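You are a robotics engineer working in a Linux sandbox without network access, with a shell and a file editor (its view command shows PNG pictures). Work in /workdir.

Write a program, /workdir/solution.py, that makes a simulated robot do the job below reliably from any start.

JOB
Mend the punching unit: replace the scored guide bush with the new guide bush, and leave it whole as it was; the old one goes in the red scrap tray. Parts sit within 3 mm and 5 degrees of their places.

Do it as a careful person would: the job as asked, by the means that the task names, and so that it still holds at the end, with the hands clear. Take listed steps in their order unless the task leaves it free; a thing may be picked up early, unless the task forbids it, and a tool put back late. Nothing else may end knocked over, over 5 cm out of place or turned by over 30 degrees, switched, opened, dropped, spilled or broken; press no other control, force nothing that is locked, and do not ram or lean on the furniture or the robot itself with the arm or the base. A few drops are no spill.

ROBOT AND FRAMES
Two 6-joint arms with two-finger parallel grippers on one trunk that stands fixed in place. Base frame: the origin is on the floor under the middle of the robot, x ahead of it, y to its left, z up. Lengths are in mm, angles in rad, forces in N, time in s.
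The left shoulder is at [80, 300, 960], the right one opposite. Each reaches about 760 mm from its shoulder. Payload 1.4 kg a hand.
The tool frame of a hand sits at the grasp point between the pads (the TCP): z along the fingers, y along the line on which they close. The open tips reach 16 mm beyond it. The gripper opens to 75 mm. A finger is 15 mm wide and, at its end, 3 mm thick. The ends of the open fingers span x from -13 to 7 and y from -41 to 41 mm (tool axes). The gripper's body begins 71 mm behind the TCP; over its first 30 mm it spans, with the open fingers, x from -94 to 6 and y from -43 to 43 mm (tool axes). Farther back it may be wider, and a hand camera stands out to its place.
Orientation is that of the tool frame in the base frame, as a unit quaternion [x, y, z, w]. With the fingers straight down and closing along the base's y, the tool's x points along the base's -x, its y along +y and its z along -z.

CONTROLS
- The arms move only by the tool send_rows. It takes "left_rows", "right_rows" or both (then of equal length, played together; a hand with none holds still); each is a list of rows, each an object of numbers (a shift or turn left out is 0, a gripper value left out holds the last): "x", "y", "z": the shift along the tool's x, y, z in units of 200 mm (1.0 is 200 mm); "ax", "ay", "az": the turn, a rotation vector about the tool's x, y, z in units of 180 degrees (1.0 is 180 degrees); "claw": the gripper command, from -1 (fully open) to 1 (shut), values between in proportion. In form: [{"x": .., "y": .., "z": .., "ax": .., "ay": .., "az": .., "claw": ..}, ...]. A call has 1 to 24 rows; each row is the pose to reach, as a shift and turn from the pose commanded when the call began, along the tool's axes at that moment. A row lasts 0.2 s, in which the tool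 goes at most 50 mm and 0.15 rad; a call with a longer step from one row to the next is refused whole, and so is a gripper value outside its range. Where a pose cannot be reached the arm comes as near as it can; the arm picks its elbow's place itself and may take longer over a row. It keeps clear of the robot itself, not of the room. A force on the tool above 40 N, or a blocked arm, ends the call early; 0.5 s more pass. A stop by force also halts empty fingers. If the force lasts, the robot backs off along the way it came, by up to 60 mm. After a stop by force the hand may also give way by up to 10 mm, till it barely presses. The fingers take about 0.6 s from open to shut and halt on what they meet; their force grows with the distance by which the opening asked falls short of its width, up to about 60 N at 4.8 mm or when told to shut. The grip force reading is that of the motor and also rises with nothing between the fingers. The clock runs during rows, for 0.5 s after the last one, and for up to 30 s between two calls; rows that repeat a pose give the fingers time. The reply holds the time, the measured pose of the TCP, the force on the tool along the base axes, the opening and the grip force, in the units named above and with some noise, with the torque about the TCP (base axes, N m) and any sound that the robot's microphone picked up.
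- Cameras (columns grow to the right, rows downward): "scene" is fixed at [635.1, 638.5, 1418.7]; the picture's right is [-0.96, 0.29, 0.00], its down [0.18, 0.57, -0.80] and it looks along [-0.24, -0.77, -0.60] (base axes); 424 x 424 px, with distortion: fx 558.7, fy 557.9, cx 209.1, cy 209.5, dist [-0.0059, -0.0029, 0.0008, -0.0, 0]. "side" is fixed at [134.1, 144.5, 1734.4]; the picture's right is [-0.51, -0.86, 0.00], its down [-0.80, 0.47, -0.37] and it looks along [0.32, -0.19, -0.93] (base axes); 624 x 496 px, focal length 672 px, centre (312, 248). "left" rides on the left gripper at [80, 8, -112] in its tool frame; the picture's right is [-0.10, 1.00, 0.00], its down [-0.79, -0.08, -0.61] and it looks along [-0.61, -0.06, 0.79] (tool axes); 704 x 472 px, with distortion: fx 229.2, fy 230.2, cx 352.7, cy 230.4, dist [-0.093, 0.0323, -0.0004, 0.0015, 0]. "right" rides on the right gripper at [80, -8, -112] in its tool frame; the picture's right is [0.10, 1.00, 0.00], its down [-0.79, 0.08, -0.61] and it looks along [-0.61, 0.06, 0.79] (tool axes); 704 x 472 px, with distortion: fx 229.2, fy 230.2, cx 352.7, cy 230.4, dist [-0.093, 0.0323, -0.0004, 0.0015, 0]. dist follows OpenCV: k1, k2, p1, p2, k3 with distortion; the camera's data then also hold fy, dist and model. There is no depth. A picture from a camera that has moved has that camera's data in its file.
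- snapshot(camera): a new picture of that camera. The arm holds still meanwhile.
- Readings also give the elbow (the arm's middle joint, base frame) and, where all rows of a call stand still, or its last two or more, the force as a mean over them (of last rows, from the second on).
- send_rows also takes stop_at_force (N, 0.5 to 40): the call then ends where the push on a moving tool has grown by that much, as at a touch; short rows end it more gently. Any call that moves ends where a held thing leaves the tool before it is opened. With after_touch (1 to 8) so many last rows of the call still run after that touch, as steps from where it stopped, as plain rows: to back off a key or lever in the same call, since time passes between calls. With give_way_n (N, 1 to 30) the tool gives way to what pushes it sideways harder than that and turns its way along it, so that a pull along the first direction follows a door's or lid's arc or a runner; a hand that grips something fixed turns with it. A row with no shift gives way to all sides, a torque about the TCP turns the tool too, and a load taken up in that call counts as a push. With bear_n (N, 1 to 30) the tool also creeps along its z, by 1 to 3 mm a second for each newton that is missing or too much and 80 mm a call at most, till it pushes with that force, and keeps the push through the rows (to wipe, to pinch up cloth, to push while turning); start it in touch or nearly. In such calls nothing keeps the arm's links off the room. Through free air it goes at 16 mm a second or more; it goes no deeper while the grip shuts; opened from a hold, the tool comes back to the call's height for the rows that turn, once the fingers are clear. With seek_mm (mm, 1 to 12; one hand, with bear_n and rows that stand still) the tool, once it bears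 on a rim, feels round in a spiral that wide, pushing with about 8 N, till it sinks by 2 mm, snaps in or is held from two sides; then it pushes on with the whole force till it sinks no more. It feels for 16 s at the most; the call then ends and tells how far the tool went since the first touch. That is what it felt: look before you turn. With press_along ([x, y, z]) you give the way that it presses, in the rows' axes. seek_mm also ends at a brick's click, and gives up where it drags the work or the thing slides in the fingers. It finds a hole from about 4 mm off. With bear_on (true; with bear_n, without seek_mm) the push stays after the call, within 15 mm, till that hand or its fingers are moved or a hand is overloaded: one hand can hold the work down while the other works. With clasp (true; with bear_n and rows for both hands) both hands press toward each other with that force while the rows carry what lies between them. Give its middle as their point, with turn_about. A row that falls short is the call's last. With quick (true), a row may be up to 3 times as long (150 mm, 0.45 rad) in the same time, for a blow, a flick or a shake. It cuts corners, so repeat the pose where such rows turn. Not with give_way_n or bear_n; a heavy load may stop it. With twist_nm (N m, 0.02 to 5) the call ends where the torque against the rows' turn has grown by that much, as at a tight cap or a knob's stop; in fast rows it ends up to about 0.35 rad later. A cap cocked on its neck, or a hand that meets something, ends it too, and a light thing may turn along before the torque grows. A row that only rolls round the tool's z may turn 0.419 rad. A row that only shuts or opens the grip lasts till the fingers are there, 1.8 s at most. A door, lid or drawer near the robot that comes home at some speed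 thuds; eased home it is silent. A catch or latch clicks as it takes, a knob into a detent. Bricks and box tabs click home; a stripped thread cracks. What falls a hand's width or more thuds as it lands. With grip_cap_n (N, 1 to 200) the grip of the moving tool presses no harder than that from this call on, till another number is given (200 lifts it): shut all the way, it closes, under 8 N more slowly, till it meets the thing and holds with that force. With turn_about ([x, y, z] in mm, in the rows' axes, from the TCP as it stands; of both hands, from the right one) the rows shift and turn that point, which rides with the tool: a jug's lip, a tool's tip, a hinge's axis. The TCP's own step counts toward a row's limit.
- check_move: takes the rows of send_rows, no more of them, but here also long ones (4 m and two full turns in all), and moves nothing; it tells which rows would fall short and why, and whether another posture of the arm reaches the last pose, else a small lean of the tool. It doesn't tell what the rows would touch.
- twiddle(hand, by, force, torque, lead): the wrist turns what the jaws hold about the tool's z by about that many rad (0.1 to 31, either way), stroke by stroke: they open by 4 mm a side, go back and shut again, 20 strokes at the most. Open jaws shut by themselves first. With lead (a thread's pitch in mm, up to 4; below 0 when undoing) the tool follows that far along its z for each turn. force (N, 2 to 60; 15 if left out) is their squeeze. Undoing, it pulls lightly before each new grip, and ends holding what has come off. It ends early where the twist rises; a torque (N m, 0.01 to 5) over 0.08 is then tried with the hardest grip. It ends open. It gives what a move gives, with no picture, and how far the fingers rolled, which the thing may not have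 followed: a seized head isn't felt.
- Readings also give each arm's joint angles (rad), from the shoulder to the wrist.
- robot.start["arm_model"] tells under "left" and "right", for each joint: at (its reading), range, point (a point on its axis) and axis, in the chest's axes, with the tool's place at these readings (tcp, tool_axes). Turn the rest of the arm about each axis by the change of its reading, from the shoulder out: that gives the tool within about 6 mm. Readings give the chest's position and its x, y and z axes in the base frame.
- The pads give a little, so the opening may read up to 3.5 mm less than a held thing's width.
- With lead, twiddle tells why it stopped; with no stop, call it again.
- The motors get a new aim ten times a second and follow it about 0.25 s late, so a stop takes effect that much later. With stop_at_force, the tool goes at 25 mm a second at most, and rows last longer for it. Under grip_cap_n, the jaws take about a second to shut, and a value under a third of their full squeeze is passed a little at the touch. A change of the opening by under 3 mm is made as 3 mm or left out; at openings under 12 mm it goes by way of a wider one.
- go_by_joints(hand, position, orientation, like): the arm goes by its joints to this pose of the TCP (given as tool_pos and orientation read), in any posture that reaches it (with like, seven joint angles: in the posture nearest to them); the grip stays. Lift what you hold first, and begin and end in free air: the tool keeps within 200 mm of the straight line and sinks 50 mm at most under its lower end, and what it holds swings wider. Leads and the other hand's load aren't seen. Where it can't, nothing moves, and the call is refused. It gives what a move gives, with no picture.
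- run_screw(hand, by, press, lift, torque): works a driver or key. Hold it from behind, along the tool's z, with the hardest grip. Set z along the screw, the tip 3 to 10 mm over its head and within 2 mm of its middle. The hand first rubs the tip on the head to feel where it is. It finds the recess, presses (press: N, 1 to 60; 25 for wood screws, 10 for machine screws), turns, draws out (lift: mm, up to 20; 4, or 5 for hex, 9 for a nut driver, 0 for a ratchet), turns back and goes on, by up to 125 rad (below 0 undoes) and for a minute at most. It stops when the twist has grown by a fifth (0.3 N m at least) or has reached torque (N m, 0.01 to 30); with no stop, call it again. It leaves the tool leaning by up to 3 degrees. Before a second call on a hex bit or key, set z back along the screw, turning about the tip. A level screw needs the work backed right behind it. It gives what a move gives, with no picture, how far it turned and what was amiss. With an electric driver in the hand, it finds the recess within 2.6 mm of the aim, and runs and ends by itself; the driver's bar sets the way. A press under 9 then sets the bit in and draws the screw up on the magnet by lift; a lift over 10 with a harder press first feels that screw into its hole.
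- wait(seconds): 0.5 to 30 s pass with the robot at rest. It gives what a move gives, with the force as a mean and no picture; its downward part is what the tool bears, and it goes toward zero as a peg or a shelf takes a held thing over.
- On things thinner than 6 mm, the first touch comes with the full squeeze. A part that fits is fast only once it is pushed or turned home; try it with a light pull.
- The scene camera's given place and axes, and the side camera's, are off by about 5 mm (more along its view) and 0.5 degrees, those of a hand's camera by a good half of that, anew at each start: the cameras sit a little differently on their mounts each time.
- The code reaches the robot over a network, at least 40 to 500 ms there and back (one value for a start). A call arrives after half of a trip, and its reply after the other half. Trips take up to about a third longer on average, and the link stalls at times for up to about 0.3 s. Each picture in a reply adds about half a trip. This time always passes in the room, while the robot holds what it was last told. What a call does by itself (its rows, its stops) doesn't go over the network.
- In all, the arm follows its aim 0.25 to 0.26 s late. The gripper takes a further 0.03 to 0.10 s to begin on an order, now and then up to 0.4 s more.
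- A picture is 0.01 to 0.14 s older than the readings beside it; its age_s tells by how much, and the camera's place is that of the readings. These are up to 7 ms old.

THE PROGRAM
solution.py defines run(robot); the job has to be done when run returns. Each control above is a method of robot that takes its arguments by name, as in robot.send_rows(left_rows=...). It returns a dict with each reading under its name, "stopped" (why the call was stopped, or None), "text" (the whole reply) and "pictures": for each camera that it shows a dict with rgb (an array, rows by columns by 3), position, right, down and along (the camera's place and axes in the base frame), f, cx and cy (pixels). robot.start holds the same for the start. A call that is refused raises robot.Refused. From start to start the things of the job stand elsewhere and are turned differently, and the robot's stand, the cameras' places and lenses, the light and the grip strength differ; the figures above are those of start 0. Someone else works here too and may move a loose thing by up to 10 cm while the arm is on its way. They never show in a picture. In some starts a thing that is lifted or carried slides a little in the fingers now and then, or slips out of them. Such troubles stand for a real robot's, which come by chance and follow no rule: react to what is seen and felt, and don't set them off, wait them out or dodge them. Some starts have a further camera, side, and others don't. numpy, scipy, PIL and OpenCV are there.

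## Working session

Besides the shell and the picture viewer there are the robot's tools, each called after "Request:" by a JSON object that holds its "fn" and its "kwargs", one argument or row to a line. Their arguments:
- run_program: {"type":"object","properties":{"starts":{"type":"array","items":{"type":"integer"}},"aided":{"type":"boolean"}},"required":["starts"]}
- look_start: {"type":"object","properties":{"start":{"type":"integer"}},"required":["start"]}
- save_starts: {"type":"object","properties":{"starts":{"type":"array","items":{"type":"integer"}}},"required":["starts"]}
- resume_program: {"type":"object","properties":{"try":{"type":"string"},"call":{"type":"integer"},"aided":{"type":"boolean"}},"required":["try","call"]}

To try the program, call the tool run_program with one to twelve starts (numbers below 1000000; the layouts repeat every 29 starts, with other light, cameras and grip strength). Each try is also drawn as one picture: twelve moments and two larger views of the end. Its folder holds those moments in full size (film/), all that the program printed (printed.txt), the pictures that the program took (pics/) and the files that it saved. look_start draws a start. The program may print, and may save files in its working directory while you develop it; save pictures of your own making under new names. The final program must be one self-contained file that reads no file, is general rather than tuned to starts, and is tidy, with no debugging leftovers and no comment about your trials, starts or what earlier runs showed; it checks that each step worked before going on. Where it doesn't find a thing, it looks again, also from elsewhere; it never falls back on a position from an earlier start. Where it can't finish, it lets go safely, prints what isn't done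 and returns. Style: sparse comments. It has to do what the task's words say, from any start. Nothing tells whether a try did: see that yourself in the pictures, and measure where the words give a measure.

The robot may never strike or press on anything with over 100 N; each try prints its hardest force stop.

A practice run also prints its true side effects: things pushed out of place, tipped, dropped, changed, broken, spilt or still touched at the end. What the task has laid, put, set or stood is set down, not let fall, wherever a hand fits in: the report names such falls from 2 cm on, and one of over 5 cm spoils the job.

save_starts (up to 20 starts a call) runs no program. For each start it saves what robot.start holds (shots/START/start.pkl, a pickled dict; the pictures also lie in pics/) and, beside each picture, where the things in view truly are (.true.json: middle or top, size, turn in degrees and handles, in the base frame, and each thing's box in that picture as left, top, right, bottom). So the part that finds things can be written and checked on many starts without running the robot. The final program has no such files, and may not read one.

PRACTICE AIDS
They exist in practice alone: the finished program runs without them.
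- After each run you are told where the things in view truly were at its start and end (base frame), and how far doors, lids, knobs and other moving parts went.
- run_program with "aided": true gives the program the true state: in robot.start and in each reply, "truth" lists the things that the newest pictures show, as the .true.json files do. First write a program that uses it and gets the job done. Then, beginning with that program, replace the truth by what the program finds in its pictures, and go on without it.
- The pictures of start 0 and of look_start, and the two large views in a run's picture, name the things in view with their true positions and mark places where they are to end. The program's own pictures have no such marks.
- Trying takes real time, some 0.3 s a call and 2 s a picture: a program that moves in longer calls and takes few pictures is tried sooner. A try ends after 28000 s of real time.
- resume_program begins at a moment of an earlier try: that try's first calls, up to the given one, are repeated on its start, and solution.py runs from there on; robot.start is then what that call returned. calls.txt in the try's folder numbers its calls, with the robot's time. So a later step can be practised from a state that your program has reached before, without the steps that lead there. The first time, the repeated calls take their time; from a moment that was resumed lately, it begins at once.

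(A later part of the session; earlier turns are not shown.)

```bash
cd /workdir; cat dev/p3_hand.py
```

```text
LOG = []  #D
# For each joint: the lag from friction, the least step it makes (rad), and its stiffness (N mm / rad).
PLAY = vec(3, 15, 11, 11, 5, 6) / 1000
COARSE = vec(0, 6, 0, 0, 6, 10) / 1000
STIFF = vec(80, 80, 80, 10, 10, 10) * 1000


def hand_points(gap):
    """Points on the outside of fingers, gripper and camera, in the tool frame."""
    rings = ((16, -4, 3), (6, -13, 5), (-4, -20, 6), (-14, -27, 8), (-25, -34, 13), (-37, -48, 18), (-48, -62, 22), (-60, -78, 22))
    points = [(x, s * (gap / 2 + u), z) for z, front, wide in rings for s in (-1, 1)
              for x, u in ((7, 0), (7, wide), (front, 0), (front, wide), (front / 2, wide))]
    points += [(x, y, z) for x in (7, -25, -60, -94) for y in (-45, -20, 0, 20, 45) for z in (-71, -101)]
    points += [(x, y, z) for x, z in ((35, -100), (62, -95), (85, -88), (103, -103), (105, -125)) for y in (-28, -10, 10, 28)]
    return np.array(points, float)


def behind_hand(eye, P, gap):
    hidden = behind_box(eye, P, vec(-94, -60, -101), vec(10, 60, -58))
    for s in (-1, 1):
        for front, wide, back, tip in ((-8, 6, -14, 16), (-20, 9, -14, 4), (-36, 15, -30, -10), (-62, 22, -60, -24)):
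            y = sorted((s * (gap / 2 - 1), s * (gap / 2 + wide)))
            hidden |= behind_box(eye, P, vec(front, y[0], back), vec(8, y[1], tip))
    return hidden


def between(start, end, step):
    """Poses on the straight way to end."""
    (p0, R0), (p1, R1) = start, end
    twist = rotvec(R1 @ R0.T)
    n = int(max(norm(p1 - p0) / step, norm(twist) / 0.09)) + 1
    return [(p0 + (p1 - p0) * k / n, rot(twist * k / n) @ R0) for k in range(1, n + 1)]


class Hand:
    """One arm. Its readings are tied to the world by an error (shift, turn) and the unit's place (yaw, origin)."""

    def __init__(self, robot, side, things):
        self.robot, self.side, self.things = robot, side, things
        self.arm = Arm(robot.start["arm_model"][side], vec(*robot.start["chest position"]))
        self.shoulder = self.arm.points[0]
        self.take(robot.start)
        self.aim, self.goal, self.lead, self.trim = self.q, self.q, np.zeros(6), np.zeros(6)
        self.state, self.doubt, self.last_look, self.held = np.zeros(10), None, (self.p, self.R), None
        pic = Picture(robot.start["pictures"][side])
        self.cam_R, self.cam_t = self.R.T @ pic.R, self.R.T @ (pic.t - self.p)
        self.mount, self.mount_looks = Fit(I3, np.zeros(3), np.zeros(6), spread(3.5, 0.3), 0, 0), 0
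        self.calibrate(pic)

    def calibrate(self, pic):
        """Finds how the camera sits on its mount from the open fingers in its picture."""
        pic.R, pic.t = self.cam_R, self.cam_t
        edges, start, reaches = finger_outline(74.85), None, (2, 2)
        if not self.mount_looks:
            light = cv2.GaussianBlur(np.log(pic.img.mean(2) + 10), (0, 0), 1)
            _, _, n = normals(pic, edges, I3, np.zeros(3))
            shifts = np.mgrid[-10:11:2, -10:11, -9:10:3].reshape(3, -1).T
            uv = pic.project(edges[:, :3] + shifts[:, None])
            best = (sample(light, uv - 2 * n) - sample(light, uv + 2 * n)).mean(1).argmax()
            start, reaches = np.r_[shifts[best], 0.0, 0.0, 0.0], (4, 2, 2)
        fit = fit_pose(pic, lambda eye: edges, self.mount.R, self.mount.p, self.mount.cov, None, None, reaches, start)
        if fit.share > 0.7:
            self.mount, self.mount_looks = fit, self.mount_looks + 1
        LOG.append(('mount', self.side, fit.p, rotvec(fit.R), fit.share))  #D

    def take(self, reply):
        self.reply = reply  #D
        self.p = vec(*reply[self.side + "_tool_pos"])
        self.R = Rotation.from_quat(reply[self.side + "_orientation"]).as_matrix()
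        self.q = self.arm.inverse(self.p, self.R, vec(*reply[self.side + "_joint angles"])[self.arm.keep])[0]
        self.gap = reply[self.side + "_finger_gap"]

    def settle(self, place):
        """Starts afresh from a rough place of the unit; what stands beside it stays where it was."""
        W = turn(-place[0])
        for thing in self.things:
            if thing.p is not None and thing is not self.held and FRAME.aside(thing.p, I3) > 0:
                p = W @ (turn(self.state[6]) @ thing.p + self.state[7:] - place[1:])
                thing.R, thing.p = W @ turn(self.state[6]) @ thing.R, vec(*p[:2], thing.p[2])
        self.state = np.r_[np.zeros(6), place]
        self.doubt = np.diag(np.r_[[8.0] * 3, rad([3, 3, 3, 5]), 35, 35, 8] ** 2)

    def swing(self, p):
        return turn(bearing(p - self.shoulder))

    def to_world(self, p, R, state=None):
        e = self.state if state is None else state
        A, W = self.swing(p), turn(-e[6])
        return W @ (p + A @ e[:3] - e[7:]), W @ rot(A @ e[3:6]) @ R

    def to_read(self, p, R):
        e = self.state
        true = turn(e[6]) @ p + e[7:]
        A = self.swing(true - self.swing(true) @ e[:3])
        return true - A @ e[:3], rot(-A @ e[3:6]) @ turn(e[6]) @ R

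    def pose(self):
        return self.to_world(self.p, self.R)

    def outward(self, p):
        return (p - turn(-self.state[6]) @ (self.shoulder - self.state[7:])) * (1, 1, 0)

    def heading(self, p):
        return bearing(self.outward(p))

    def reaches(self, p, R):
        q, miss = self.arm.inverse(*self.to_read(p, R), self.q)
        return miss < 1 and q[1] > -0.55 and q[2] > 0.8 and min((q - self.arm.limits[:, 0]).min(), (self.arm.limits[:, 1] - q).min()) > 0.07

    def eased(self, p, R):
        """The orientation nearest to R, leaning along the arm, in which p can be reached."""
        across = turn(self.heading(p)) @ -Y
        for a in sorted(range(-21, 43, 3), key=abs):
            if self.reaches(p, rot(across * rad(a)) @ R):
                return rot(across * rad(a)) @ R
        raise Missed("a place is out of the arm's reach")

    def send(self, aims, gap=None):
        """Plays the joints' aims. False if the arm was stopped or fell short."""
        fine = []
        for a, b in zip([self.aim] + aims, aims):
            (p0, R0, _), (p1, R1, _) = self.arm.forward(a), self.arm.forward(b)
            n = int(max(norm(p1 - p0) / 36, norm(rotvec(R1 @ R0.T)) / 0.12)) + 1
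            fine += [a + (b - a) * k / n for k in range(1, n + 1)]
        for i in range(0, len(fine), 24):
            p0, R0, _ = self.arm.forward(self.aim)
            rows = []
            for self.aim in fine[i:i + 24]:
                p, R, _ = self.arm.forward(self.aim)
                rows.append(dict(zip(("x", "y", "z", "ax", "ay", "az"), np.r_[(p - p0) @ R0 / 200, rotvec(R0.T @ R) / np.pi].tolist())))
                if gap is not None:
                    rows[-1]["claw"] = float(1 - gap / 37.5)
            reply = self.robot.send_rows(**{self.side + "_rows": rows})
            self.take(reply)
            LOG.append(('send', self.side, reply, p, R, self.pose(), {}, len(rows), self.trim.copy()))  #D
            stopped = reply["stopped"] or "out of reach" in reply["text"]
            if stopped:
                self.aim = self.goal = self.q
            if self.held and self.gap < self.held.width - 5:
                part = self.held
                part.p, self.held = self.foot(), None
                LOG.append(('drop', part.name, part.p))  #D
                self.jaws(part.width + 20)
                raise Astray(f"the {part.name} slipped out of the fingers")
            if stopped:
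                return False
        return True

    def jaws(self, gap):
        return self.send([self.aim] * 3, gap)

    def lever(self, q):
        """How the joints move the held part's foot, or else the TCP."""
        _, R, J = self.arm.forward(q)
        return J[:3] + np.cross(J[3:].T, R @ self.held.in_p if self.held else np.zeros(3)).T

    def follow(self, poses, gap=None, gain=0.5):
        """Goes through poses, leading each joint by its friction; gain is the share of the miss that later aims make up for."""
        aims = []
        for pose in poses:
            q = self.arm.inverse(*self.to_read(*pose), self.goal)[0]
            self.lead, self.goal = np.clip(self.lead + 3 * (q - self.goal), -PLAY, PLAY), q
            aims.append(q + self.lead + self.trim)
        if not self.send(aims, gap):
            return False
        if norm(self.planned()[0] - self.pose()[0]) > 30:
            self.goal = self.q
            self.send([self.q])
            raise Missed("the hand was held off by something")
        # Base, elbow and wrist pitch stand in for the other joints, which would jump over small misses.
        miss, J = self.goal - self.q, self.lever(self.q)
        small = np.clip(miss, -COARSE, COARSE)
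        miss[[0, 2, 3]] += np.linalg.lstsq(J[:, [0, 2, 3]], J @ small, rcond=0.03)[0]
        self.trim = np.clip(self.trim + gain * (miss - small), -0.035, 0.035)
        return True

    def planned(self):
        return self.to_world(*self.arm.forward(self.goal)[:2])

    def move(self, p, R, step=4.0, gain=0.5):
        return self.follow(between(self.planned(), (p, R), step), gain=gain)

    def descend(self, p, R):
        """Comes down in short steps until the hand is truly at p's height."""
        for height in (6, 4, 2, 0.5, -1, -2.5, -4):
            if self.pose()[0][2] > p[2] + 1 and self.planned()[0][2] > p[2] + height:
                self.move(p + height * Z, R)

    def bear(self, p, R, force, rows=4):
        """Aims beyond a pose by so much that the soft joints push with this force there."""
        self.goal = self.arm.inverse(*self.to_read(p, R), self.goal)[0]
        way = np.linalg.solve(self.arm.forward(self.goal)[2], np.r_[Z * np.sign(force[2]), 0, 0, 0])
        self.lead = np.clip(10 * way, -PLAY, PLAY) * (0, 1, 1, 0, 0, 0)
        aim = self.goal + self.lead + self.trim + self.lever(self.goal).T @ turn(self.state[6]) @ force / STIFF
        return self.send([self.aim + (aim - self.aim) * k / rows for k in range(1, rows + 1)])

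    def relax(self):
        self.bear(*self.pose(), np.zeros(3), 2)

    def foot(self):
        p, R = self.pose()
        return p + R @ self.held.in_p

    def upright_pitch(self):
        return np.arctan2(-self.held.in_R[0, 2], -self.held.in_R[2, 2])

    def carry_pose(self, base, heading):
        """The pose in which the held part stands upright at base."""
        R = lean(heading, self.upright_pitch())
        R = rot(np.cross(R @ self.held.in_R[:, 2], Z)) @ R
        return base - R @ self.held.in_p, R

    def floor(self, p, R, margin):
        """The lowest height of the TCP over p at which hand and load stay clear of everything."""
        P = hand_points(self.gap)
        if self.held:
            P = np.vstack([P, self.held.shape.hull @ self.held.in_R.T + self.held.in_p])
        P = P @ R.T + p * (1, 1, 0)
        heights = [-P[:, 2].min()]
        for thing in self.things:
            if thing is not self.held and thing.p is not None:
                heights += list(thing.top() - P[thing.aside(P) < margin, 2])
        return max(heights) + margin

    def path(self, *stops):
        """Poses through the stops, raised over everything in the way."""
        margin = 18 + min(10 * norm(rotvec(stops[-1][1] @ stops[0][1].T)) ** 2, 20)
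        poses = [stops[0]] + [pose for pair in zip(stops, stops[1:]) for pose in between(*pair, 20)]
        floors = np.array([self.floor(*pose, margin) for pose in poses])
        z = np.array([max(floors[max(k - 2, 0):k + 3].max(), p[2]) for k, (p, _) in enumerate(poses)])
        z = np.minimum(np.maximum.accumulate(z), np.maximum.accumulate(z[::-1])[::-1])
        return [(vec(*p[:2], h), R) for (p, R), h in zip(poses + poses[-1:], np.r_[z, max(floors[-1], poses[-1][0][2])])]

    def low_path(self, start, end):
        """The way on which the held part hangs least high over the bench: straight, or round the near side."""
        def exposure(poses):
            feet = np.array([p + R @ self.held.in_p for p, R in poses])
            return norm(np.diff(feet, axis=0)) @ (feet[1:, 2] + 20)

        best = self.path(start, end)
        (p0, R0), (p1, R1) = start, end
        for share, x in product((0.15, 0.5, 0.85), (-66, -90)):
            via = vec(x, p0[1] + share * (p1[1] - p0[1]), min(p0[2], p1[2])), rot(share * rotvec(R1 @ R0.T)) @ R0
            poses = self.path(start, via, end)
            if exposure(poses) < 0.9 * exposure(best) and all(self.reaches(*pose) for pose in poses[1:-2]):
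                best = poses
        return best

    def travel(self, p, R, gap=None):
        """Goes to p, or to the lowest clear place above it."""
        for _ in range(2):
            poses = (self.low_path if self.held else self.path)(self.pose(), (p, R))
            if poses[0][0][2] > self.pose()[0][2] + 6:
                self.rise(poses[0][0][2] - self.pose()[0][2])
            poses = [(a, self.eased(a, A)) for a, A in poses[1:]]
            if self.follow([pose for pair in zip([self.pose()] + poses, poses) for pose in between(*pair, 12 if self.held else 30)], gap):
                return
            self.rise(40)
        raise Missed("the arm was stopped on its way")

    def rise(self, height):
        p, R = self.pose()
        with suppress(Missed):
            R = self.eased(p + height * Z, R)
        self.move(p + height * Z, R, 8)

    def stand_by(self, swing, pitch):
        """Goes up and back to a post before the shoulder, turned outward by swing."""
        swing *= np.sign(self.shoulder[1])
        post = self.shoulder * (1, 1, 0) + turn(swing) @ vec(230, 0, 1050), lean(swing, pitch)
        up = vec(*self.p[:2], max(self.p[2], 1020)), self.R
        poses = between((self.p, self.R), up, 30) + between(up, post, 30)
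        self.follow([self.to_world(*pose) for pose in poses], None if self.held else 75)

    def hider(self, pic, but=None):
        def hidden(P):
            out = behind_hand(pic.eye, (P - pic.tcp) @ pic.axes, self.gap)
            for thing in self.things:
                if thing is not but and thing.p is not None:
                    out |= thing.hides(pic.t, P)
            return out
        return hidden

    def place(self, pic, state):
        pic.tcp, pic.axes = self.to_world(*pic.read, state)
        pic.R, pic.t = pic.axes @ pic.tilt, pic.tcp + pic.axes @ pic.eye
        if self.held:
            self.held.R, self.held.p = pic.axes @ self.held.in_R, pic.tcp + pic.axes @ self.held.in_p
        return pic.tcp, pic.axes

    def snapshot(self):
        raw = self.robot.snapshot(camera=self.side)
        pic = Picture(raw["pictures"][self.side])
        pic.raw = raw  #D
        R = pic.R @ self.cam_R.T
        pic.read = pic.t - R @ self.cam_t, R
        if self.gap > 74 and self.mount_looks < 5:
            self.calibrate(pic)
        pic.tilt, pic.eye = self.mount.R.T @ self.cam_R, self.mount.R.T @ (self.cam_t - self.mount.p)
        self.place(pic, self.state)
        return pic

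    def look(self):
        """A picture, placed in the world by the frame's edges in it."""
        pic = self.snapshot()
        (p0, R0), self.last_look = self.last_look, pic.read
        moved = norm(pic.read[0] - p0) + 250 * norm(rotvec(pic.read[1] @ R0.T)) ** 2
        self.doubt += np.diag(np.r_[[1.2 + 0.02 * moved] * 3, rad([0.15 + 0.004 * moved] * 3), 0.001, 0.1, 0.1, 0] ** 2)
        steps = np.diag([1e-2] * 3 + [1e-4] * 4 + [1e-2] * 3)
        near = [self.place(pic, self.state + h) for h in steps]
        tcp, axes = self.place(pic, self.state)
        H = -np.column_stack([np.r_[a - tcp, rotvec(A @ axes.T)] / h.sum() for (a, A), h in zip(near, steps)])
        cov, hidden = H @ self.doubt @ H.T, self.hider(pic, self.things[0])
        fit = fit_pose(pic, frame_outline, I3, np.zeros(3), cov, tcp, hidden, (7, 4, 2, 2))
        if fit.share < 0.88:
            for R, p in seek_frame(pic, hidden):
                start = np.r_[p - tcp + R @ tcp, rotvec(R)]
                other = fit_pose(pic, frame_outline, I3, np.zeros(3), cov, tcp, hidden, (8, 5, 3, 2, 2), start)
                fit = other if other.count > fit.count else fit
        surprise = fit.x @ np.linalg.solve(cov, fit.x)
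        pic.placed = fit.share > (0.62 if surprise < 50 else 0.76) and fit.count > 30
        if pic.placed:
            gain = self.doubt @ H.T @ np.linalg.inv(cov)
            true_p, true_R = tcp - fit.R.T @ fit.x[:3], fit.R.T @ axes
            for _ in range(3):
                a, A = self.place(pic, self.state)
                self.state = self.state - gain @ np.r_[true_p - a, rotvec(true_R @ A.T)]
            self.doubt = self.doubt - gain @ (cov - fit.cov) @ gain.T
        self.place(pic, self.state)
        self.note(pic, next(f for f in (sys._getframe(i).f_code.co_name for i in range(1, 7)) if f not in ('look', 'watch', 'view', '<genexpr>')), fit); pic.log['surprise'] = surprise  #D
        return pic

    def note(self, pic, tag, fit=None):  #D
        pic.log = dict(R=pic.R, t=pic.t, tcp=pic.tcp, axes=pic.axes, share=fit.share if fit else 0, count=fit.count if fit else 0, state=self.state.copy(), p=pic.read[0], Rr=pic.read[1], gap=self.gap, eye=pic.eye, tilt=pic.tilt, side=self.side, things={t.name: (t.R, t.p) for t in self.things}, steps={t.name: t.shape.steps for t in self.things[3:]}, held=self.held and self.held.name, notes=[])  #D
        LOG.append(('look', tag, pic.raw, self.reply, pic.log))  #D
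```

```bash
cd /workdir; python3 dev/show.py 049_start100 70 78 s | cut -c1-260 | head -70; cat dev/show.py
```

```text
70 c281 grasp 0.91/292 tcp(-1.3 -86.2 167.2) g55.8 seek 0.74 0.74 73 (6.0 -81.6 30.0)
      c282 n24 t447 tcp(-4.5 -85.7 71.5) lag(2.1 0.4 4.9) F(0.3 1.0 1.3) Mz-0.05 g55.8  
      c283 n3 t448 tcp(-4.5 -85.7 59.8) lag(2.7 0.3 4.5) F(-0.7 1.3 1.4) Mz-0.04 g55.8  
71 c284 close_in 0.82/196 tcp(-3.2 -82.9 60.6) g55.8 seek 0.51 0.75 74 (5.0 -80.8 30.0)
      c285 n2 t450 tcp(-4.2 -83.6 55.4) lag(3.1 0.9 4.3) F(0.9 1.1 -0.1) Mz-0.07 g55.8  
      c286 n1 t451 tcp(-4.3 -84.2 53.4) lag(3.0 -0.0 4.4) F(-0.4 -0.3 4.1) Mz-0.05 g55.8  
      c287 n1 t452 tcp(-4.5 -83.8 52.5) lag(2.7 -0.3 5.3) F(0.0 1.3 1.7) Mz-0.02 g55.8  
      c288 n1 t453 tcp(-5.5 -83.5 49.1) lag(1.5 -0.4 4.2) F(-1.2 0.3 1.6) Mz-0.04 g55.8  
      c289 n1 t454 tcp(-7.1 -83.8 45.2) lag(-0.9 -1.0 1.4) F(-0.6 0.4 1.2) Mz-0.02 g55.8  
72 c290 close_in 0.81/175 tcp(-6.6 -84.2 45.5) g55.8 seek 0.46 0.75 74 (3.6 -80.9 30.0)
   miss punch 0 (1.5 0.8 2.4)
      c291 n4 t456 tcp(-5.1 -81.6 62.9) lag(0.8 -0.8 -4.2) F(1.6 -0.4 -2.9) Mz0.04 g55.8  
73 c292 close_in 0.84/206 tcp(-5.9 -83.5 61.6) g55.8 seek 0.49 0.81 80 (5.0 -80.8 30.0)
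      c293 n2 t458 tcp(0.2 -80.9 61.0) lag(-1.5 -0.9 2.4) F(-2.5 -0.6 1.3) Mz0.02 g55.8  
      c294 n1 t459 tcp(-0.4 -81.1 56.6) lag(2.2 0.4 4.7) F(1.2 0.2 2.9) Mz0.08 g55.8  
      c295 n1 t460 tcp(-2.3 -81.7 52.4) lag(3.5 1.1 4.9) F(0.8 0.3 2.1) Mz0.01 g55.8  
      c296 n1 t461 tcp(-5.6 -83.2 48.9) lag(2.3 0.4 4.5) F(0.5 0.4 2.6) Mz-0.01 g55.8  
      c297 n1 t462 tcp(-5.7 -82.3 46.8) lag(2.3 1.4 4.1) F(1.1 -0.7 1.9) Mz0.01 g55.8  
74 c298 close_in 0.85/184 tcp(-5.7 -82.0 48.6) g55.8 seek 0.46 0.74 73 (2.6 -81.0 30.0)
   miss punch 1 (-1.0 -1.0 -0.7)
      c299 n3 t464 tcp(-5.5 -82.5 48.1) lag(1.9 0.6 3.9) F(0.0 -0.1 1.2) Mz-0.01 g0.0  
      c300 n3 t466 tcp(-5.5 -82.1 48.2) lag(1.9 1.0 4.0) F(0.8 0.4 1.3) Mz-0.02 g55.0  
   astray the punch could not be gripped
      c301 n16 t470 tcp(-5.2 -81.9 173.0) lag(-2.1 -0.1 -8.2) F(-0.2 -0.6 -2.6) Mz0.05 g55.0  
      c302 n9 t472 tcp(-36.5 -91.2 186.8) lag(-2.9 0.1 1.2) F(-2.2 -0.1 -1.2) Mz-0.06 g55.0  
75 c303 views 0.96/312 tcp(-43.3 -93.0 194.5) g55.0 
      c304 n12 t476 tcp(-25.7 -53.6 188.2) lag(-0.9 0.2 1.5) F(-3.3 -1.3 -2.1) Mz0.04 g55.0  
76 c305 views 1.00/203 tcp(-28.4 -55.8 190.6) g55.0 
      c306 n23 t482 tcp(-10.9 -118.7 189.5) lag(-0.8 0.6 1.9) F(-3.4 0.4 -1.1) Mz-0.03 g55.0  
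77 c307 views 0.66/93 tcp(-7.8 -115.3 188.9) g55.0 any 1 0.45 0.31 (-7.7 0.4 108.4) 0|any 0 0.34 0.24 (1.8 -1.8 105.6) 0|any 53 0.69 0.58 (80.0 -54.9 60.7) 0|any 48 0.18 0.49 (93.3 -50.4 47.6) 0|any 41 0.32 0.54 (87.7 -46.2 55.1) 0|any 79 0.32 0.45 (76.2 -55.2
   found punch (41.3 -67.1 28.4) (0.8 0.2 0.6) 6.0
   turn punch 105 6.0 33.6 3 3 (0.0 0.0 46.0) 15 55
      c308 n12 t515 tcp(44.8 -65.5 143.3) lag(-1.9 -0.2 -3.7) F(3.3 0.3 -0.1) Mz0.05 g49.9  
exec(open('/workdir/dev/lib.py').read())
NAME={'punch':('spring collar',85),'spring':('stripper spring',17),'scored bush':('scored guide bush',27.5),'new bush':('guide bush',27.5)}
def f(v): return '('+' '.join(f'{x:.1f}' for x in np.ravel(v))+')'
def fmt(n): return ' '.join(f(x) if isinstance(x,np.ndarray) else str(x) for x in n)
run=sys.argv[1]; a,b=(int(sys.argv[2]),int(sys.argv[3])) if len(sys.argv)>3 else (0,9999); sends='s' in sys.argv[4:]
k=-1; T={}; call=0
for l in load(run):
    if l[0]=='send':
        call+=1
        if sends and a<=k<b: r=l[2]; s=l[1]; print(f"      c{call} n{l[7]} t{r['clock']:.0f} tcp{f(l[5][0])} lag{f(vec(*r[s+'_tool_pos'])-l[3])} F{f(r[s+'_ft_force'])} Mz{r[s+'_moment'][2]} g{r[s+'_finger_gap']} {r['stopped'] or ''}", l[6] and list(l[6]) or '')
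        elif l[2]['stopped'] or 'out of reach' in l[2]['text']:
            if a<=k<b: print('   STOP',call,l[2]['stopped'],[x for x in l[2]['text'].split('\n') if 'reach' in x])
    elif l[0]=='look':
        k+=1; call+=1; T=truth(l,T); d=l[4]
        if not a<=k<b: continue
        t=f"{k} c{call} {l[1]} {d['share']:.2f}/{d['count']} tcp{f(d['tcp'])} g{d['gap']:.1f}"
        if d['held']:
            R,p=d['things'][d['held']]; t+=f" part{f(p)} tilt{f(np.degrees(R[:2,2]))}"
            n,h=NAME[d['held']]
            if n in truth(l) and 'punching unit frame' in T: t+=f" err{f(p+R[:,2]*h-toW(T,n)[0])} T{T[n].get('tilt')}"
        print(t,'|'.join(fmt(n) for n in d['notes']))
    elif l[0] in('rub','wring'):
        if a<=k<b: print(f(l[2])+(f'F{l[3]:.0f}' if l[0]=='wring' else ''),end=' ')
    elif l[0] not in('mount',) and a<=k<b: print('  ',fmt(l[:2]),*[f(np.r_[x[0],np.degrees(x[1:])]) if l[0]=='plan' else f(x) if isinstance(x,np.ndarray) else x for x in l[2:]])
```

```bash
cd /workdir; cat dev/p2_shapes.py
```

```text
def finger_outline(gap):
    out = []
    for s in (-1, 1):
        tip, end, corner, front, kink, heel = ((x, s * (gap / 2 + u), z) for x, u, z in (
            (6.4, 0, 13.8), (6.4, 2.5, 13.8), (-6.5, 0, 14.1), (-33.6, 0, -25), (6.5, 7.3, -12.7), (6.3, 22.1, -48)))
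        out += [line(tip, end, -Z, DARK, step=0.8, trim=0.7), line(tip, corner, s * Y, DARK, step=4, trim=3),
                line(corner, front, s * Y, DARK), line(end, kink, -s * Y, DARK), line(kink, heel, -s * Y, DARK)]
    return np.vstack(out)


def circle(z, r, colour=ANY, x=0.0, inward=0.0):
    a = np.linspace(0, 2 * np.pi, int(4 * r), endpoint=False)
    out = np.c_[np.cos(a), np.sin(a), 0 * a]
    return marks(r * out + vec(x, 0, z), out[:, [1, 0, 2]] * (-1, 1, 0), inward - out, colour)


def flanks(eye, steps, sparse=1.8):
    for (low, high, r, colour), s in product(steps, (-1, 1)):
        if high - low > 3 and norm(eye[:2]) > r:
            way = turn(s * np.arccos(r / norm(eye[:2]))) @ unit(eye * (1, 1, 0))
            yield line(r * way + low * Z, r * way + high * Z, -way, colour, step=1.8 if r > 6 else sparse, trim=1.2)


def behind_cylinder(eye, P, low, high, r):
    d = eye - P
    ends = (vec(low, high)[:, None] - P[:, 2]) / np.where(np.abs(d[:, 2]) < 1e-6, 1e-6, d[:, 2])
    first, last = np.maximum(ends.min(0), 0), np.minimum(ends.max(0), 1)
    s = np.clip(-(P[:, :2] * d[:, :2]).sum(1) / ((d[:, :2] ** 2).sum(1) + 1e-9), first, last)
    return (first < last) & (norm(P[:, :2] + s[:, None] * d[:, :2]) < r)


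def behind_box(eye, P, low, high):
    d = np.where(np.abs(eye - P) < 1e-6, 1e-6, eye - P)
    a, b = (low - P) / d, (high - P) / d
    return np.maximum(np.minimum(a, b).max(1), 0) < np.minimum(np.maximum(a, b).min(1), 1)


class Round:
    """A turned part along z: cylinders (low, high, radius, colour or None if not drawn) and bores (z, radius).
    level is the fingertips' height on it when it stands; lying and leans are its tilts in degrees when it has fallen."""

    def __init__(self, steps, bores=(), level=0.0, lying=90.0, leans=(22, 42, 62, 102, 122, 141, 160, 180)):
        self.steps, self.level, self.lying, self.leans = steps, level, rad(lying), rad(leans)
        self.high = max(step[1] for step in steps)
        low, high, self.radius, _ = max(steps, key=lambda step: step[2])
        self.waist = (low + high) / 2
        self.tinted = [(low, high, r, float(colour is not STEEL)) for low, high, r, colour in steps]
        self.drawn = [step for step in steps if step[3] is not None]
        self.rims = np.vstack([circle(z, r) for low, high, r, _ in self.drawn for z in (low, high)[high - low < 3:]]
                              + [circle(z, r, DARK) for z, r in bores])
        self.hoops = np.vstack([circle(z, r, tinted, inward=inward)[::3] for low, high, r, tinted in self.tinted
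                                for z, inward in ((low, Z), (high, -Z))])
        self.hull = np.array([r * R[0] + z * Z for low, high, r, _ in steps
                              for z in np.linspace(low, high, 2 + int((high - low) / 20)) for R in yaws(45)])

    def hides(self, eye, P, grow=-0.1):
        return np.any([behind_cylinder(eye, P, low - grow, high + grow, r + grow) for low, high, r, _ in self.steps], 0)

    def aside(self, P, R):
        axis = R[:2, 2]
        s = np.clip(P[..., :2] @ axis / (axis @ axis + 1e-9), 0, self.high)
        return norm(P[..., :2] - s[..., None] * axis) - self.radius

    def outline(self, eye):
        out = np.vstack([self.rims, *flanks(eye, self.drawn)])
        return out[~self.hides(eye, out[:, :3])]

    def silhouette(self, eye, hue):
        out = np.vstack([self.hoops, *flanks(eye, self.tinted, 4.5)])
        out[:, 9:12] = np.where(out[:, 9:12], hue, GREY)
        P = out[:, :3]
        return out[~self.hides(eye, P, -0.3) & ~self.hides(2 * P - eye, P, -0.3) & (np.abs(out[:, 3:6] @ unit(eye)) < 0.87)]


class Box:
    """An upright box standing on z = 0, with further marks on its top."""

    def __init__(self, x, y, high, colour=ANY, top=()):
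        self.hull = np.array([(x[0], y[0], 0), (x[1], y[1], high)], float)
        self.high, self.colour, self.top = high, colour, list(top)

    def hides(self, eye, P, grow=-0.1):
        return behind_box(eye, P, self.hull[0] - grow, self.hull[1] + grow)

    def aside(self, P, R):
        d = np.maximum(self.hull[0] - P @ R, P @ R - self.hull[1])[..., :2]
        return norm(np.maximum(d, 0)) + np.minimum(d.max(-1), 0)

    def outline(self, eye):
        (x0, y0, _), (x1, y1, h) = self.hull
        ring = [vec(x0, y0, 0), vec(x1, y0, 0), vec(x1, y1, 0), vec(x0, y1, 0)]
        sides = [(a, b, np.cross(Z, unit(b - a))) for a, b in zip(ring, ring[1:] + ring[:1])]
        facing = [(eye - a) @ inward < 0 for a, _, inward in sides]
        out = list(self.top)
        for i, (a, b, inward) in enumerate(sides):
            out.append(line(a + h * Z, b + h * Z, inward, ANY if facing[i] else self.colour))
            if facing[i]:
                out.append(line(a, b, Z, self.colour))
            if facing[i] != facing[i - 1]:
                out.append(line(a, a + h * Z, b - a if facing[i] else inward, self.colour))
        return np.vstack(out)


class Thing:
    """A shape and its place; p is None while the place is unknown. A part has its home in the unit."""

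    def __init__(self, name, shape, home=None, hue=None):
        self.name, self.shape, self.whole, self.home, self.hue = name, shape, shape, home, hue
        self.R, self.p = I3, None

    def hides(self, eye, P):
        return self.shape.hides((eye - self.p) @ self.R, (P - self.p) @ self.R, 1.5) & (self.shape is not TRAY)

    def aside(self, P):
        return self.shape.aside(P - self.p, self.R)

    def top(self):
        return self.hull()[:, 2].max()

    def gap_to(self, P):
        side, above = self.aside(P), P[:, 2] - self.top()
        if self.shape is TRAY:
            side = np.abs(side + 2) - 2
        return np.where((side > 0) & (above > 0), np.hypot(side, above), np.maximum(side, above))

    def upright(self):
        return self.R[2, 2] > 0.95

    def waist(self):
        return self.p + self.shape.waist * self.R[:, 2]

    def base(self):
        """Where the part would stand if it were set upright about the place where it is gripped."""
        return self.p + self.shape.level * (self.R[:, 2] - Z)

    def hull(self):
        return self.p + self.shape.hull @ self.R.T


def punch_shape(collar):
    return Round([(0.8, collar, 4.95, STEEL), (collar, collar + 10, 16.8, STEEL), (collar + 10, 90, 4.95, STEEL),
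                  (90, 101.7, 11, DARK), (101.7, 103.7, 9.4, DARK)], level=collar + 1.5, lying=82)


def bush_shape(colour):
    return Round([(0, 3, 11, None), (3, 38.7, 12, colour), (38.7, 48, 17.7, colour), (48, 55, 7.6, None)], [(55, 5.5)], 40, 80.5)


# The unit's own frame is the world: origin on the bench under the punch, y from the nose to the back, z up.
TOP, NOSE, BACK, HALF = 82.0, -25.8, 136.8, 26.0
BENCH, TRAY_FLOOR, WIDE_HOLE = 740.0, 4.0, -65.7
FRAME = Box((-HALF, HALF), (NOSE, BACK), TOP)
HOLE = circle(30, 5.9, DARK)
BLOCK = Box((-95.7, 28.3), (-26, 26), 30, ANY, [HOLE, circle(30, 12.65, DARK, WIDE_HOLE)])
TRAY = Box((-65, 65), (-50, 50), 28, RED)
OLD_BUSH, NEW_BUSH = bush_shape(ANY), bush_shape(YELLOW)
SPRING = Round([(0, 1.2, 15, None), (1.2, 34, 15.75, RED)], [(0, 8.4), (34, 8.4)], 10, leans=(22, 42, 62))
PUNCH = punch_shape(80)
BARE_PUNCH = Round([(0.8, 90, 4.95, STEEL), (90, 101.7, 11, DARK), (101.7, 103.7, 9.4, DARK)], level=91, lying=86)
RING = Round([(0, 10, 16.7, ANY)], [(10, 5.8)], lying=0, leans=())
HEAD = Round([(0, 11.7, 10.85, DARK), (11.7, 13.7, 9.4, DARK)])
# The collar with the punch standing in it: sunk in a hole, or on the same level.
COLLAR, FLAT_COLLAR = (Round([(0, 10, 16.7, ANY), (10, 22, 4.95, ANY), (22, 66, 5, None), (66, 104, 11, None)], level=2) for _ in range(2))
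STACK = Round([(82, 92, 18, ANY), (92, 126, 15.8, RED), (126, 136, 17, ANY), (136, 150, 11, DARK)])


def frame_outline(eye):
    s = 1.0 if eye[0] > 0 else -1.0
    far, rim, face = -s * 24.9, s * 25.25, s * HALF
    out = [line((rim, NOSE, 81.25), (rim, BACK, 81.25), Z, GREEN, 1)]
    if eye[2] > TOP + 10:
        out.append(line((far, NOSE, TOP), (far, BACK, TOP), s * X, GREEN))
    for y, inward, ledges in ((NOSE, Y, (TOP, 50, 28.4)), (BACK, -Y, (TOP,))):
        if (y - eye[1]) * inward[1] > 15:
            out += [line((far, y, z), (-far, y, z), -Z, ANY) for z in ledges]
            out += [line((-s * 24.6, y, low), (-s * 24.6, y, high), s * X, GREEN) for low, high in ((1, 26), (52, 80))]
        elif (y - eye[1]) * inward[1] < 0 and eye[2] > TOP + 10:
            out.append(line((far, y, TOP), (-far, y, TOP), inward, GREEN))
    if abs(eye[0]) > HALF + 15:
        out += [line((face, 135.5, 1), (face, 135.5, 80.5), -Y, GREEN), line((face, -24.4, 0.8), (face, 135.5, 0.8), Z, GREEN),
                line((face, -24.5, 52), (face, -24.5, 80.5), Y, GREEN), line((face, -24.3, 1), (face, -24.3, 26), Y, GREEN),
                line((rim, NOSE, 27.7), (rim, 66, 27.7), Z, GREEN, 1)]
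        if s < 0:
            out += [line((face, 66, 24), (face, 122, 24), -Z, -DARK), line((face, 66, 4.3), (face, 66, 24), Y, -DARK),
                    line((face, 121.9, 4.3), (face, 121.9, 24), -Y, -DARK)]
    return np.vstack(out)


def seek_frame(pic, hidden, reach=56):
    """Rough shift and turn of the frame's outline that best fits the green in the picture."""
    soft = cv2.GaussianBlur(pic.img, (0, 0), 1)
    green = np.clip((soft[..., 1] - soft[..., 0]) / (soft.sum(2) + 20) * 10, 0, 1)
    green = cv2.GaussianBlur(green, (0, 0), 2)
    edges = frame_outline(pic.t)
    edges = edges[(edges[:, 12] == 0) & (edges[:, 10] == 1) & ~hidden(edges[:, :3]) & pic.inside(pic.project(edges[:, :3]))]
    if len(edges) < 8:
        return []
    middle = edges[:, :3].mean(0)
    sight = unit(middle - pic.t)
    shifts = np.mgrid[-reach:reach + 1:2, -reach:reach + 1:2].reshape(2, -1).T
    found = []
    for roll in rad([-8, -4, 0, 4, 8]):
        for depth in (-24, -12, 0, 12, 24):
            R = rot(sight * roll)
            p = middle - R @ middle + sight * depth
            _, uv, n = normals(pic, edges, R, p)
            at = uv + shifts[:, None]
            score = (sample(green, at + 3 * n) - sample(green, at - 3 * n)).sum(1)
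            centre = pic.project(middle) + shifts[score.argmax()]
            swing = rot(np.cross(sight, unit(pic.rays(centre)[0])))
            found.append((score.max(), swing @ R, pic.t + swing @ (p - pic.t)))
    return [f[1:] for f in sorted(found, key=lambda f: -f[0])[:4]]


def unit_outline(eye):
    frame, stack = frame_outline(eye), STACK.outline(eye)
    return np.vstack([frame[~STACK.hides(eye, frame[:, :3])], stack[np.abs(stack[:, 5]) > 0.5]])


def seek_unit(pic, hidden):
    """The unit's best fit anywhere on the bench, for a picture placed in the base frame."""
    soft = cv2.GaussianBlur(pic.img, (0, 0), 2)
    green = (soft[..., 1] - np.maximum(soft[..., 0], soft[..., 2])) / (soft.sum(2) + 20)
    spots = grid(vec(450, 0, BENCH), (400, 750), 8)
    uv = pic.project(spots + 60 * Z)
    spots = spots[pic.inside(uv) & (sample(cv2.dilate(green, np.ones((9, 9))), uv) > 0.02)]
    fits = []
    for score, R, p in islice(sweep(pic, unit_outline, spots, yaws(10), 2.5, hidden), 5):
        fit = fit_pose(pic, frame_outline, R, p, spread(15, 4), p + R @ vec(0, 55, 50),
                       lambda P: hidden(P) | STACK.hides((pic.t - p) @ R, (P - p) @ R, 2), (8, 6, 4, 3, 2))
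        fit.score = score  #D
        if score > 0.55 and fit.share > 0.78 and fit.count > 120:
            fits.append(fit)
    return max(fits, key=lambda f: f.count * f.share, default=None)


def tint(pic, spots, r, z, hue):
    """How much more of a hue there is in a ring at each spot than round about it."""
    inner, outer = (np.log(sample(pic.img, pic.project(spots[..., None, :] + ring[::len(ring) // 16, :3])) + 8) @ hue
                    for ring in (circle(z, r), circle(0, 2 * r + 30)))
    return inner.mean(-1) - np.median(outer, -1)


def seek(pic, thing, centre, reach, hidden, rise=0.01):
    """The best fit within reach of centre and within rise of its level, or None. A turned part keeps its tilt."""
    shape, blur = thing.shape, max(1.0, 300 / norm(centre - pic.t))
    if shape is BLOCK:
        holes = list(islice(sweep(pic, lambda eye: HOLE, grid(centre, reach, 2), blur=0.8 * blur, hidden=hidden), 8))
        found = [c for _, _, p in holes for c in islice(sweep(pic, shape.outline, p[None], yaws(4), 1.2 * blur, hidden), 1)]
        least = 0.56
    elif shape is TRAY:
        spots = grid(centre, reach, 6)
        spots = spots[tint(pic, spots, 32, 15, RED) > 0.2]
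        found, least = list(islice(sweep(pic, shape.outline, spots, yaws(6, 180), 2 * blur, hidden), 2)), 0.6
    else:
        spots = grid(centre, reach, 3 if reach > 30 else 1.5)
        if shape is NEW_BUSH and reach > 30:
            spots = spots[tint(pic, spots, 13, 48, YELLOW) > 0.15]
        outline = shape.outline if thing.upright() else lambda eye: shape.silhouette(eye, thing.hue)
        found, least = list(islice(sweep(pic, outline, spots, [thing.R], blur, hidden), 2)), 0.42
    for score, R, p in sorted(found, key=lambda c: -c[0])[:2]:
        pivot = p if thing.upright() else p + shape.waist * R[:, 2]
        fit = fit_pose(pic, shape.outline, R, p, spread((4, 4, rise), (0.01, 0.01, 3)), pivot, hidden, (4, 3, 2, 2))
        pic.log['notes'].append(('seek', round(score, 2), round(fit.share, 2), fit.count, fit.p.round(1)))  #D
        if score > least and fit.share > (0.3 if shape is TRAY or score > 0.6 and not thing.upright() else 0.45):
            return fit
    if shape is BLOCK and reach < 30 and holes and holes[0][0] > 0.7:
        return fit_pose(pic, lambda eye: HOLE, thing.R, holes[0][2], spread((3, 3, rise), 0.01), None, hidden, (3, 2, 2))
    return None


def coloured(views, hue, P, grow=5):
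    """How much each point stands out by a hue in each view; NaN where it is out of sight."""
    out = []
    for pic, hidden in views:
        uv = pic.project(P)
        shade = cv2.GaussianBlur(np.log(pic.img + 8) @ hue, (0, 0), 2)
        shade = cv2.dilate(shade - cv2.blur(shade, (71, 71)), np.ones((grow, grow)))
        out.append(np.where(pic.inside(uv) & ~hidden(P), sample(shade, uv), np.nan))
    return np.array(out)


def rated(views, shape, hue, R, spots, likely):
    score, seen = sum(match(pic, lambda eye: shape.silhouette(eye, hue), spots, R, 2.5, hidden) for pic, hidden in views)
    return [(s, likely, R, p) for s, p in zip(score / np.maximum(seen, 1.4) + 0.1 * likely, spots) if s > 0.35]


def resting_poses(views, shape, hue, centre, ground):
    """Rough poses of a part that stands, lies or leans on the ground."""
    spots = grid(centre, 140, 4)
    colour = np.fmax(*(np.fmin.reduce(coloured(views, hue, spots + (ground(spots) + z)[:, None] * Z))
                       for z in (min(14, shape.high), shape.waist)))
    spots = spots[np.argsort(-colour)[:400]]
    for tilt in {0, shape.lying, *shape.leans}:
        for R in yaws(360 / (1 + int(shape.high * np.sin(tilt) / 3))):
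            R = R @ rot(Y * tilt)
            hull = (shape.hull - shape.waist * Z) @ R.T
            z = (ground(spots[:, None] + hull) - hull[:, 2]).max(1)
            yield from rated(views, shape, hue, R, spots + z[:, None] * Z - shape.waist * R[:, 2], tilt in (0, shape.lying))


def punch_poses(views, hue, centre, ground):
    """Rough poses of the punch: its head is a dark spot from all sides, and a grey bar runs from it."""
    spots = (grid(centre, 140, 3) + np.arange(11, 205, 3)[:, None, None] * Z).reshape(-1, 3)
    dark = np.nansum(np.minimum(coloured(views, hue, spots, 1), 1), 0)
    dark = gaussian_filter(dark.reshape(-1, 94, 94), 1.5).ravel() * (spots[:, 2] > ground(spots) + 6)
    turns = [R @ rot(Y * tilt) for tilt in rad(np.arange(0, 181, 2.5)) for R in yaws(2.5 / (np.sin(tilt) + 0.007))]
    axes = np.array(turns)[:, :, 2]
    for _ in range(20):
        head = spots[dark.argmax()]
        bars = head - np.arange(25, 96, 7)[:, None, None] * axes
        grey = np.minimum(coloured(views, GREY, bars.reshape(-1, 3), 1), 0.25)
        grey = np.nan_to_num(grey, nan=0.05).reshape(-1, len(axes)).mean(0) * (bars[-1, :, 2] > -4)
        k = grey.argmax()
        yield grey[k] * dark.max(), False, turns[k], head - BARE_PUNCH.waist * axes[k]
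        dark[norm(spots - head) < 14] = 0


def seek_fallen(views, shape, hue, centre, ground, holes):
    """The best (merit, R, p) for a turned part that lies near centre in any way, or stands in one of the holes."""
    found = rated(views, shape, hue, I3, holes, True)
    found += punch_poses(views, hue, centre, ground) if shape is BARE_PUNCH else resting_poses(views, shape, hue, centre, ground)
    best, tried = (0, I3, centre), []
    for _, likely, R, p in sorted(found, key=lambda c: -c[0])[:2000]:
        rivals = [A is R for kind, A, a in tried if kind == likely and norm(a - p) < 50]
        if len(tried) > 24 or len(rivals) > 3 or sum(rivals) > 1:
            continue
        tried.append((likely, R, p))
        cov = doubt = spread((3, 3, 0.3), (0.5, 0.5, 5)) if likely else spread(3, 6)
        total = np.zeros(3)
        for k, (pic, hidden) in enumerate(views * 3):
            fit = fit_pose(pic, shape.outline, R, p, cov, p + shape.waist * R[:, 2], hidden, (6, 4, 2) if k < 3 else (4, 2, 2))
            R, p, cov = fit.R, fit.p, fit.cov + 0.15 * doubt
            if k >= 2 * len(views):
                score, seen = match(pic, lambda eye: shape.silhouette(eye, hue), p[None], R, 1.5, hidden)[:, 0]
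                total += score, fit.share * seen, seen
        merit = total[:2].sum() / max(total[2], 1.4) + 0.1 * likely
        pic.log['notes'].append(('any', round(np.degrees(np.arccos(R[2, 2]))), round(float(total[0] / max(total[2], 1.4)) + 0.1 * likely, 2), round(float(total[1] / max(total[2], 1.4)), 2), p + R[:, 2] * shape.high / 2, 0))  #D
        if merit > best[0]:
            best = merit, R, p
    return best


def seek_collar(views, R, p):
    """The punch's pose, bettered by its collar, and how far that is from its tip; None if it is not on the punch."""
    head, offsets = p + BARE_PUNCH.waist * R[:, 2], np.arange(-12, 81)
    swings = [R @ rot(v / 100) for v in sorted(grid(np.zeros(3), 9, 1.5), key=norm)]
    spots = np.array([head + (offsets[:, None] - BARE_PUNCH.waist) * A[:, 2] for A in swings]).reshape(-1, 3)
    score, seen = sum(match(pic, lambda eye: RING.silhouette(eye, GREY), spots, R, 2, hidden, 15) for pic, hidden in views)
    score = (score / np.maximum(seen, 1.2) * (spots[:, 2] > -4)).reshape(len(swings), -1) - np.linspace(0, 0.1, len(swings))[:, None]
    i, k = np.unravel_index(score.argmax(), score.shape)
    views[-1][0].log['notes'].append(('collar', round(score.max(), 2), offsets[k], i))  #D
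    if score.max() < 0.48 or offsets[k] < -5:
        return R, p, None
    return swings[i], head - BARE_PUNCH.waist * swings[i][:, 2], max(int(offsets[k]), 1)


def seek_slid(pic, part, hidden):
    """The best fit of a held part that may have slid down in the fingers or swung about their line."""
    found, waist, jaws = [], part.waist(), pic.axes[:, 1]
    for R in [rot(jaws * a) @ part.R for a in rad(np.arange(-28, 29, 4))]:
        spots = waist - part.shape.waist * R[:, 2] + np.arange(-14, 7, 1.5)[:, None] * Z
        found += islice(sweep(pic, part.shape.outline, spots, [R], hidden=hidden), 1)
    _, R, p = max(found, key=lambda c: c[0], default=(0, part.R, part.p))
    cov = np.zeros((6, 6))
    cov[3:, 3:] = np.outer(jaws, jaws) * rad(3) ** 2
    return fit_pose(pic, part.shape.outline, R, p, cov + spread((1, 1, 2), 0.3), p + part.shape.waist * R[:, 2], hidden, (4, 3, 2, 2))


def slid(pic, shape, R, p, span, hidden=None):
    """How far along its axis from p the shape is seen."""
    spots = p + np.arange(*span, 0.5)[:, None] * R[:, 2]
    score, _, place = next(sweep(pic, shape.outline, spots, [R], 0.8, hidden), (0, R, p))
    pic.log['notes'].append(('along', round(score, 2), round((place - p) @ R[:, 2], 1)))  #D
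    return (place - p) @ R[:, 2] if score > 0.3 else np.inf
```

```bash
cd /workdir; python3 dev/show.py 049_start100 60 75 | cut -c1-330; cat dev/full.py; python3 dev/full.py 049_start100:67,70,72,74
```

```text
60 c246 check 0.94/293 tcp(-5.6 -1.8 120.0) g53.0 along 0.82 -2.0
   plan punch (17.4 11.6 18.0)
61 c249 grasp 0.97/312 tcp(9.1 -92.1 169.1) g56.2 seek 0.83 0.88 87 (12.0 -93.5 30.0)
62 c252 close_in 0.98/295 tcp(10.2 -92.5 68.3) g56.2 seek 0.76 0.8 79 (11.5 -93.5 30.0)
63 c259 close_in 0.99/291 tcp(9.6 -94.3 49.8) g56.2 seek 0.71 0.83 82 (11.5 -93.5 30.0)
   miss punch 0 (-0.8 0.4 -0.4)
64 c261 grasp 0.99/309 tcp(9.2 -94.4 49.3) g32.8 
65 c266 lift 0.96/310 tcp(7.5 -95.1 141.6) g32.8 part(7.9 -94.7 42.3) tilt(1.1 0.1) err(-0.4 0.9 -0.7) T1 held 0.9 221 (1.6 0.3 -0.0) (0.2 -0.3 -0.0)
   STOP 267 stopped in row 6 (right hand): the held thing left the tool; the commanded pose is now the measured one []
   drop punch (10.2 -72.0 95.8)
   astray the punch slipped out of the fingers
66 c271 views 0.97/317 tcp(-24.3 -82.7 212.2) g52.6 
67 c274 views 1.00/198 tcp(-21.5 -45.8 244.1) g52.6 
68 c277 views 0.52/128 tcp(-2.7 -110.5 255.1) g52.6 
69 c279 views 0.93/222 tcp(-69.9 -139.8 187.2) g52.6 any 8 0.59 0.88 (9.3 -74.5 80.7) 0|any 8 0.6 0.87 (9.4 -74.4 80.7) 0|any 44 0.2 0.17 (121.0 -195.8 7.5) 0|any 39 0.18 0.12 (100.8 -179.6 51.4) 0|any 44 0.08 0.2 (78.6 -135.0 65.6) 0|any 58 0.24 0.22 (107.4 -176.0 44.0) 0|any 18 0.08 0.18 (92.3 -142.2 57.4) 0|any 46 0.17 0.13 (
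   found punch (5.5 -81.8 -50.0) (0.0 0.0 1.0) 5.0
   plan punch (35.4 13.4 48.0)
70 c281 grasp 0.91/292 tcp(-1.3 -86.2 167.2) g55.8 seek 0.74 0.74 73 (6.0 -81.6 30.0)
71 c284 close_in 0.82/196 tcp(-3.2 -82.9 60.6) g55.8 seek 0.51 0.75 74 (5.0 -80.8 30.0)
72 c290 close_in 0.81/175 tcp(-6.6 -84.2 45.5) g55.8 seek 0.46 0.75 74 (3.6 -80.9 30.0)
   miss punch 0 (1.5 0.8 2.4)
73 c292 close_in 0.84/206 tcp(-5.9 -83.5 61.6) g55.8 seek 0.49 0.81 80 (5.0 -80.8 30.0)
74 c298 close_in 0.85/184 tcp(-5.7 -82.0 48.6) g55.8 seek 0.46 0.74 73 (2.6 -81.0 30.0)
   miss punch 1 (-1.0 -1.0 -0.7)
   astray the punch could not be gripped
exec(open('/workdir/dev/lib.py').read())
ims=[]
for a in sys.argv[1:]:
    run,idx=a.split(':'); L=looks(run)
    for i in map(int,idx.split(',')):
        pic=picture(L[i]); im=pic.img[::-1,::-1].clip(0,255); im=(255*(im/np.percentile(im,99.5)).clip(0,1)**.8).astype(np.uint8)[60:].copy()
        cv2.putText(im,f'{run[-9:]} {i} {L[i][1]}',(4,16),0,.5,(0,255,255),1); ims.append(im)
sheet(ims,min(2,len(ims)))
```

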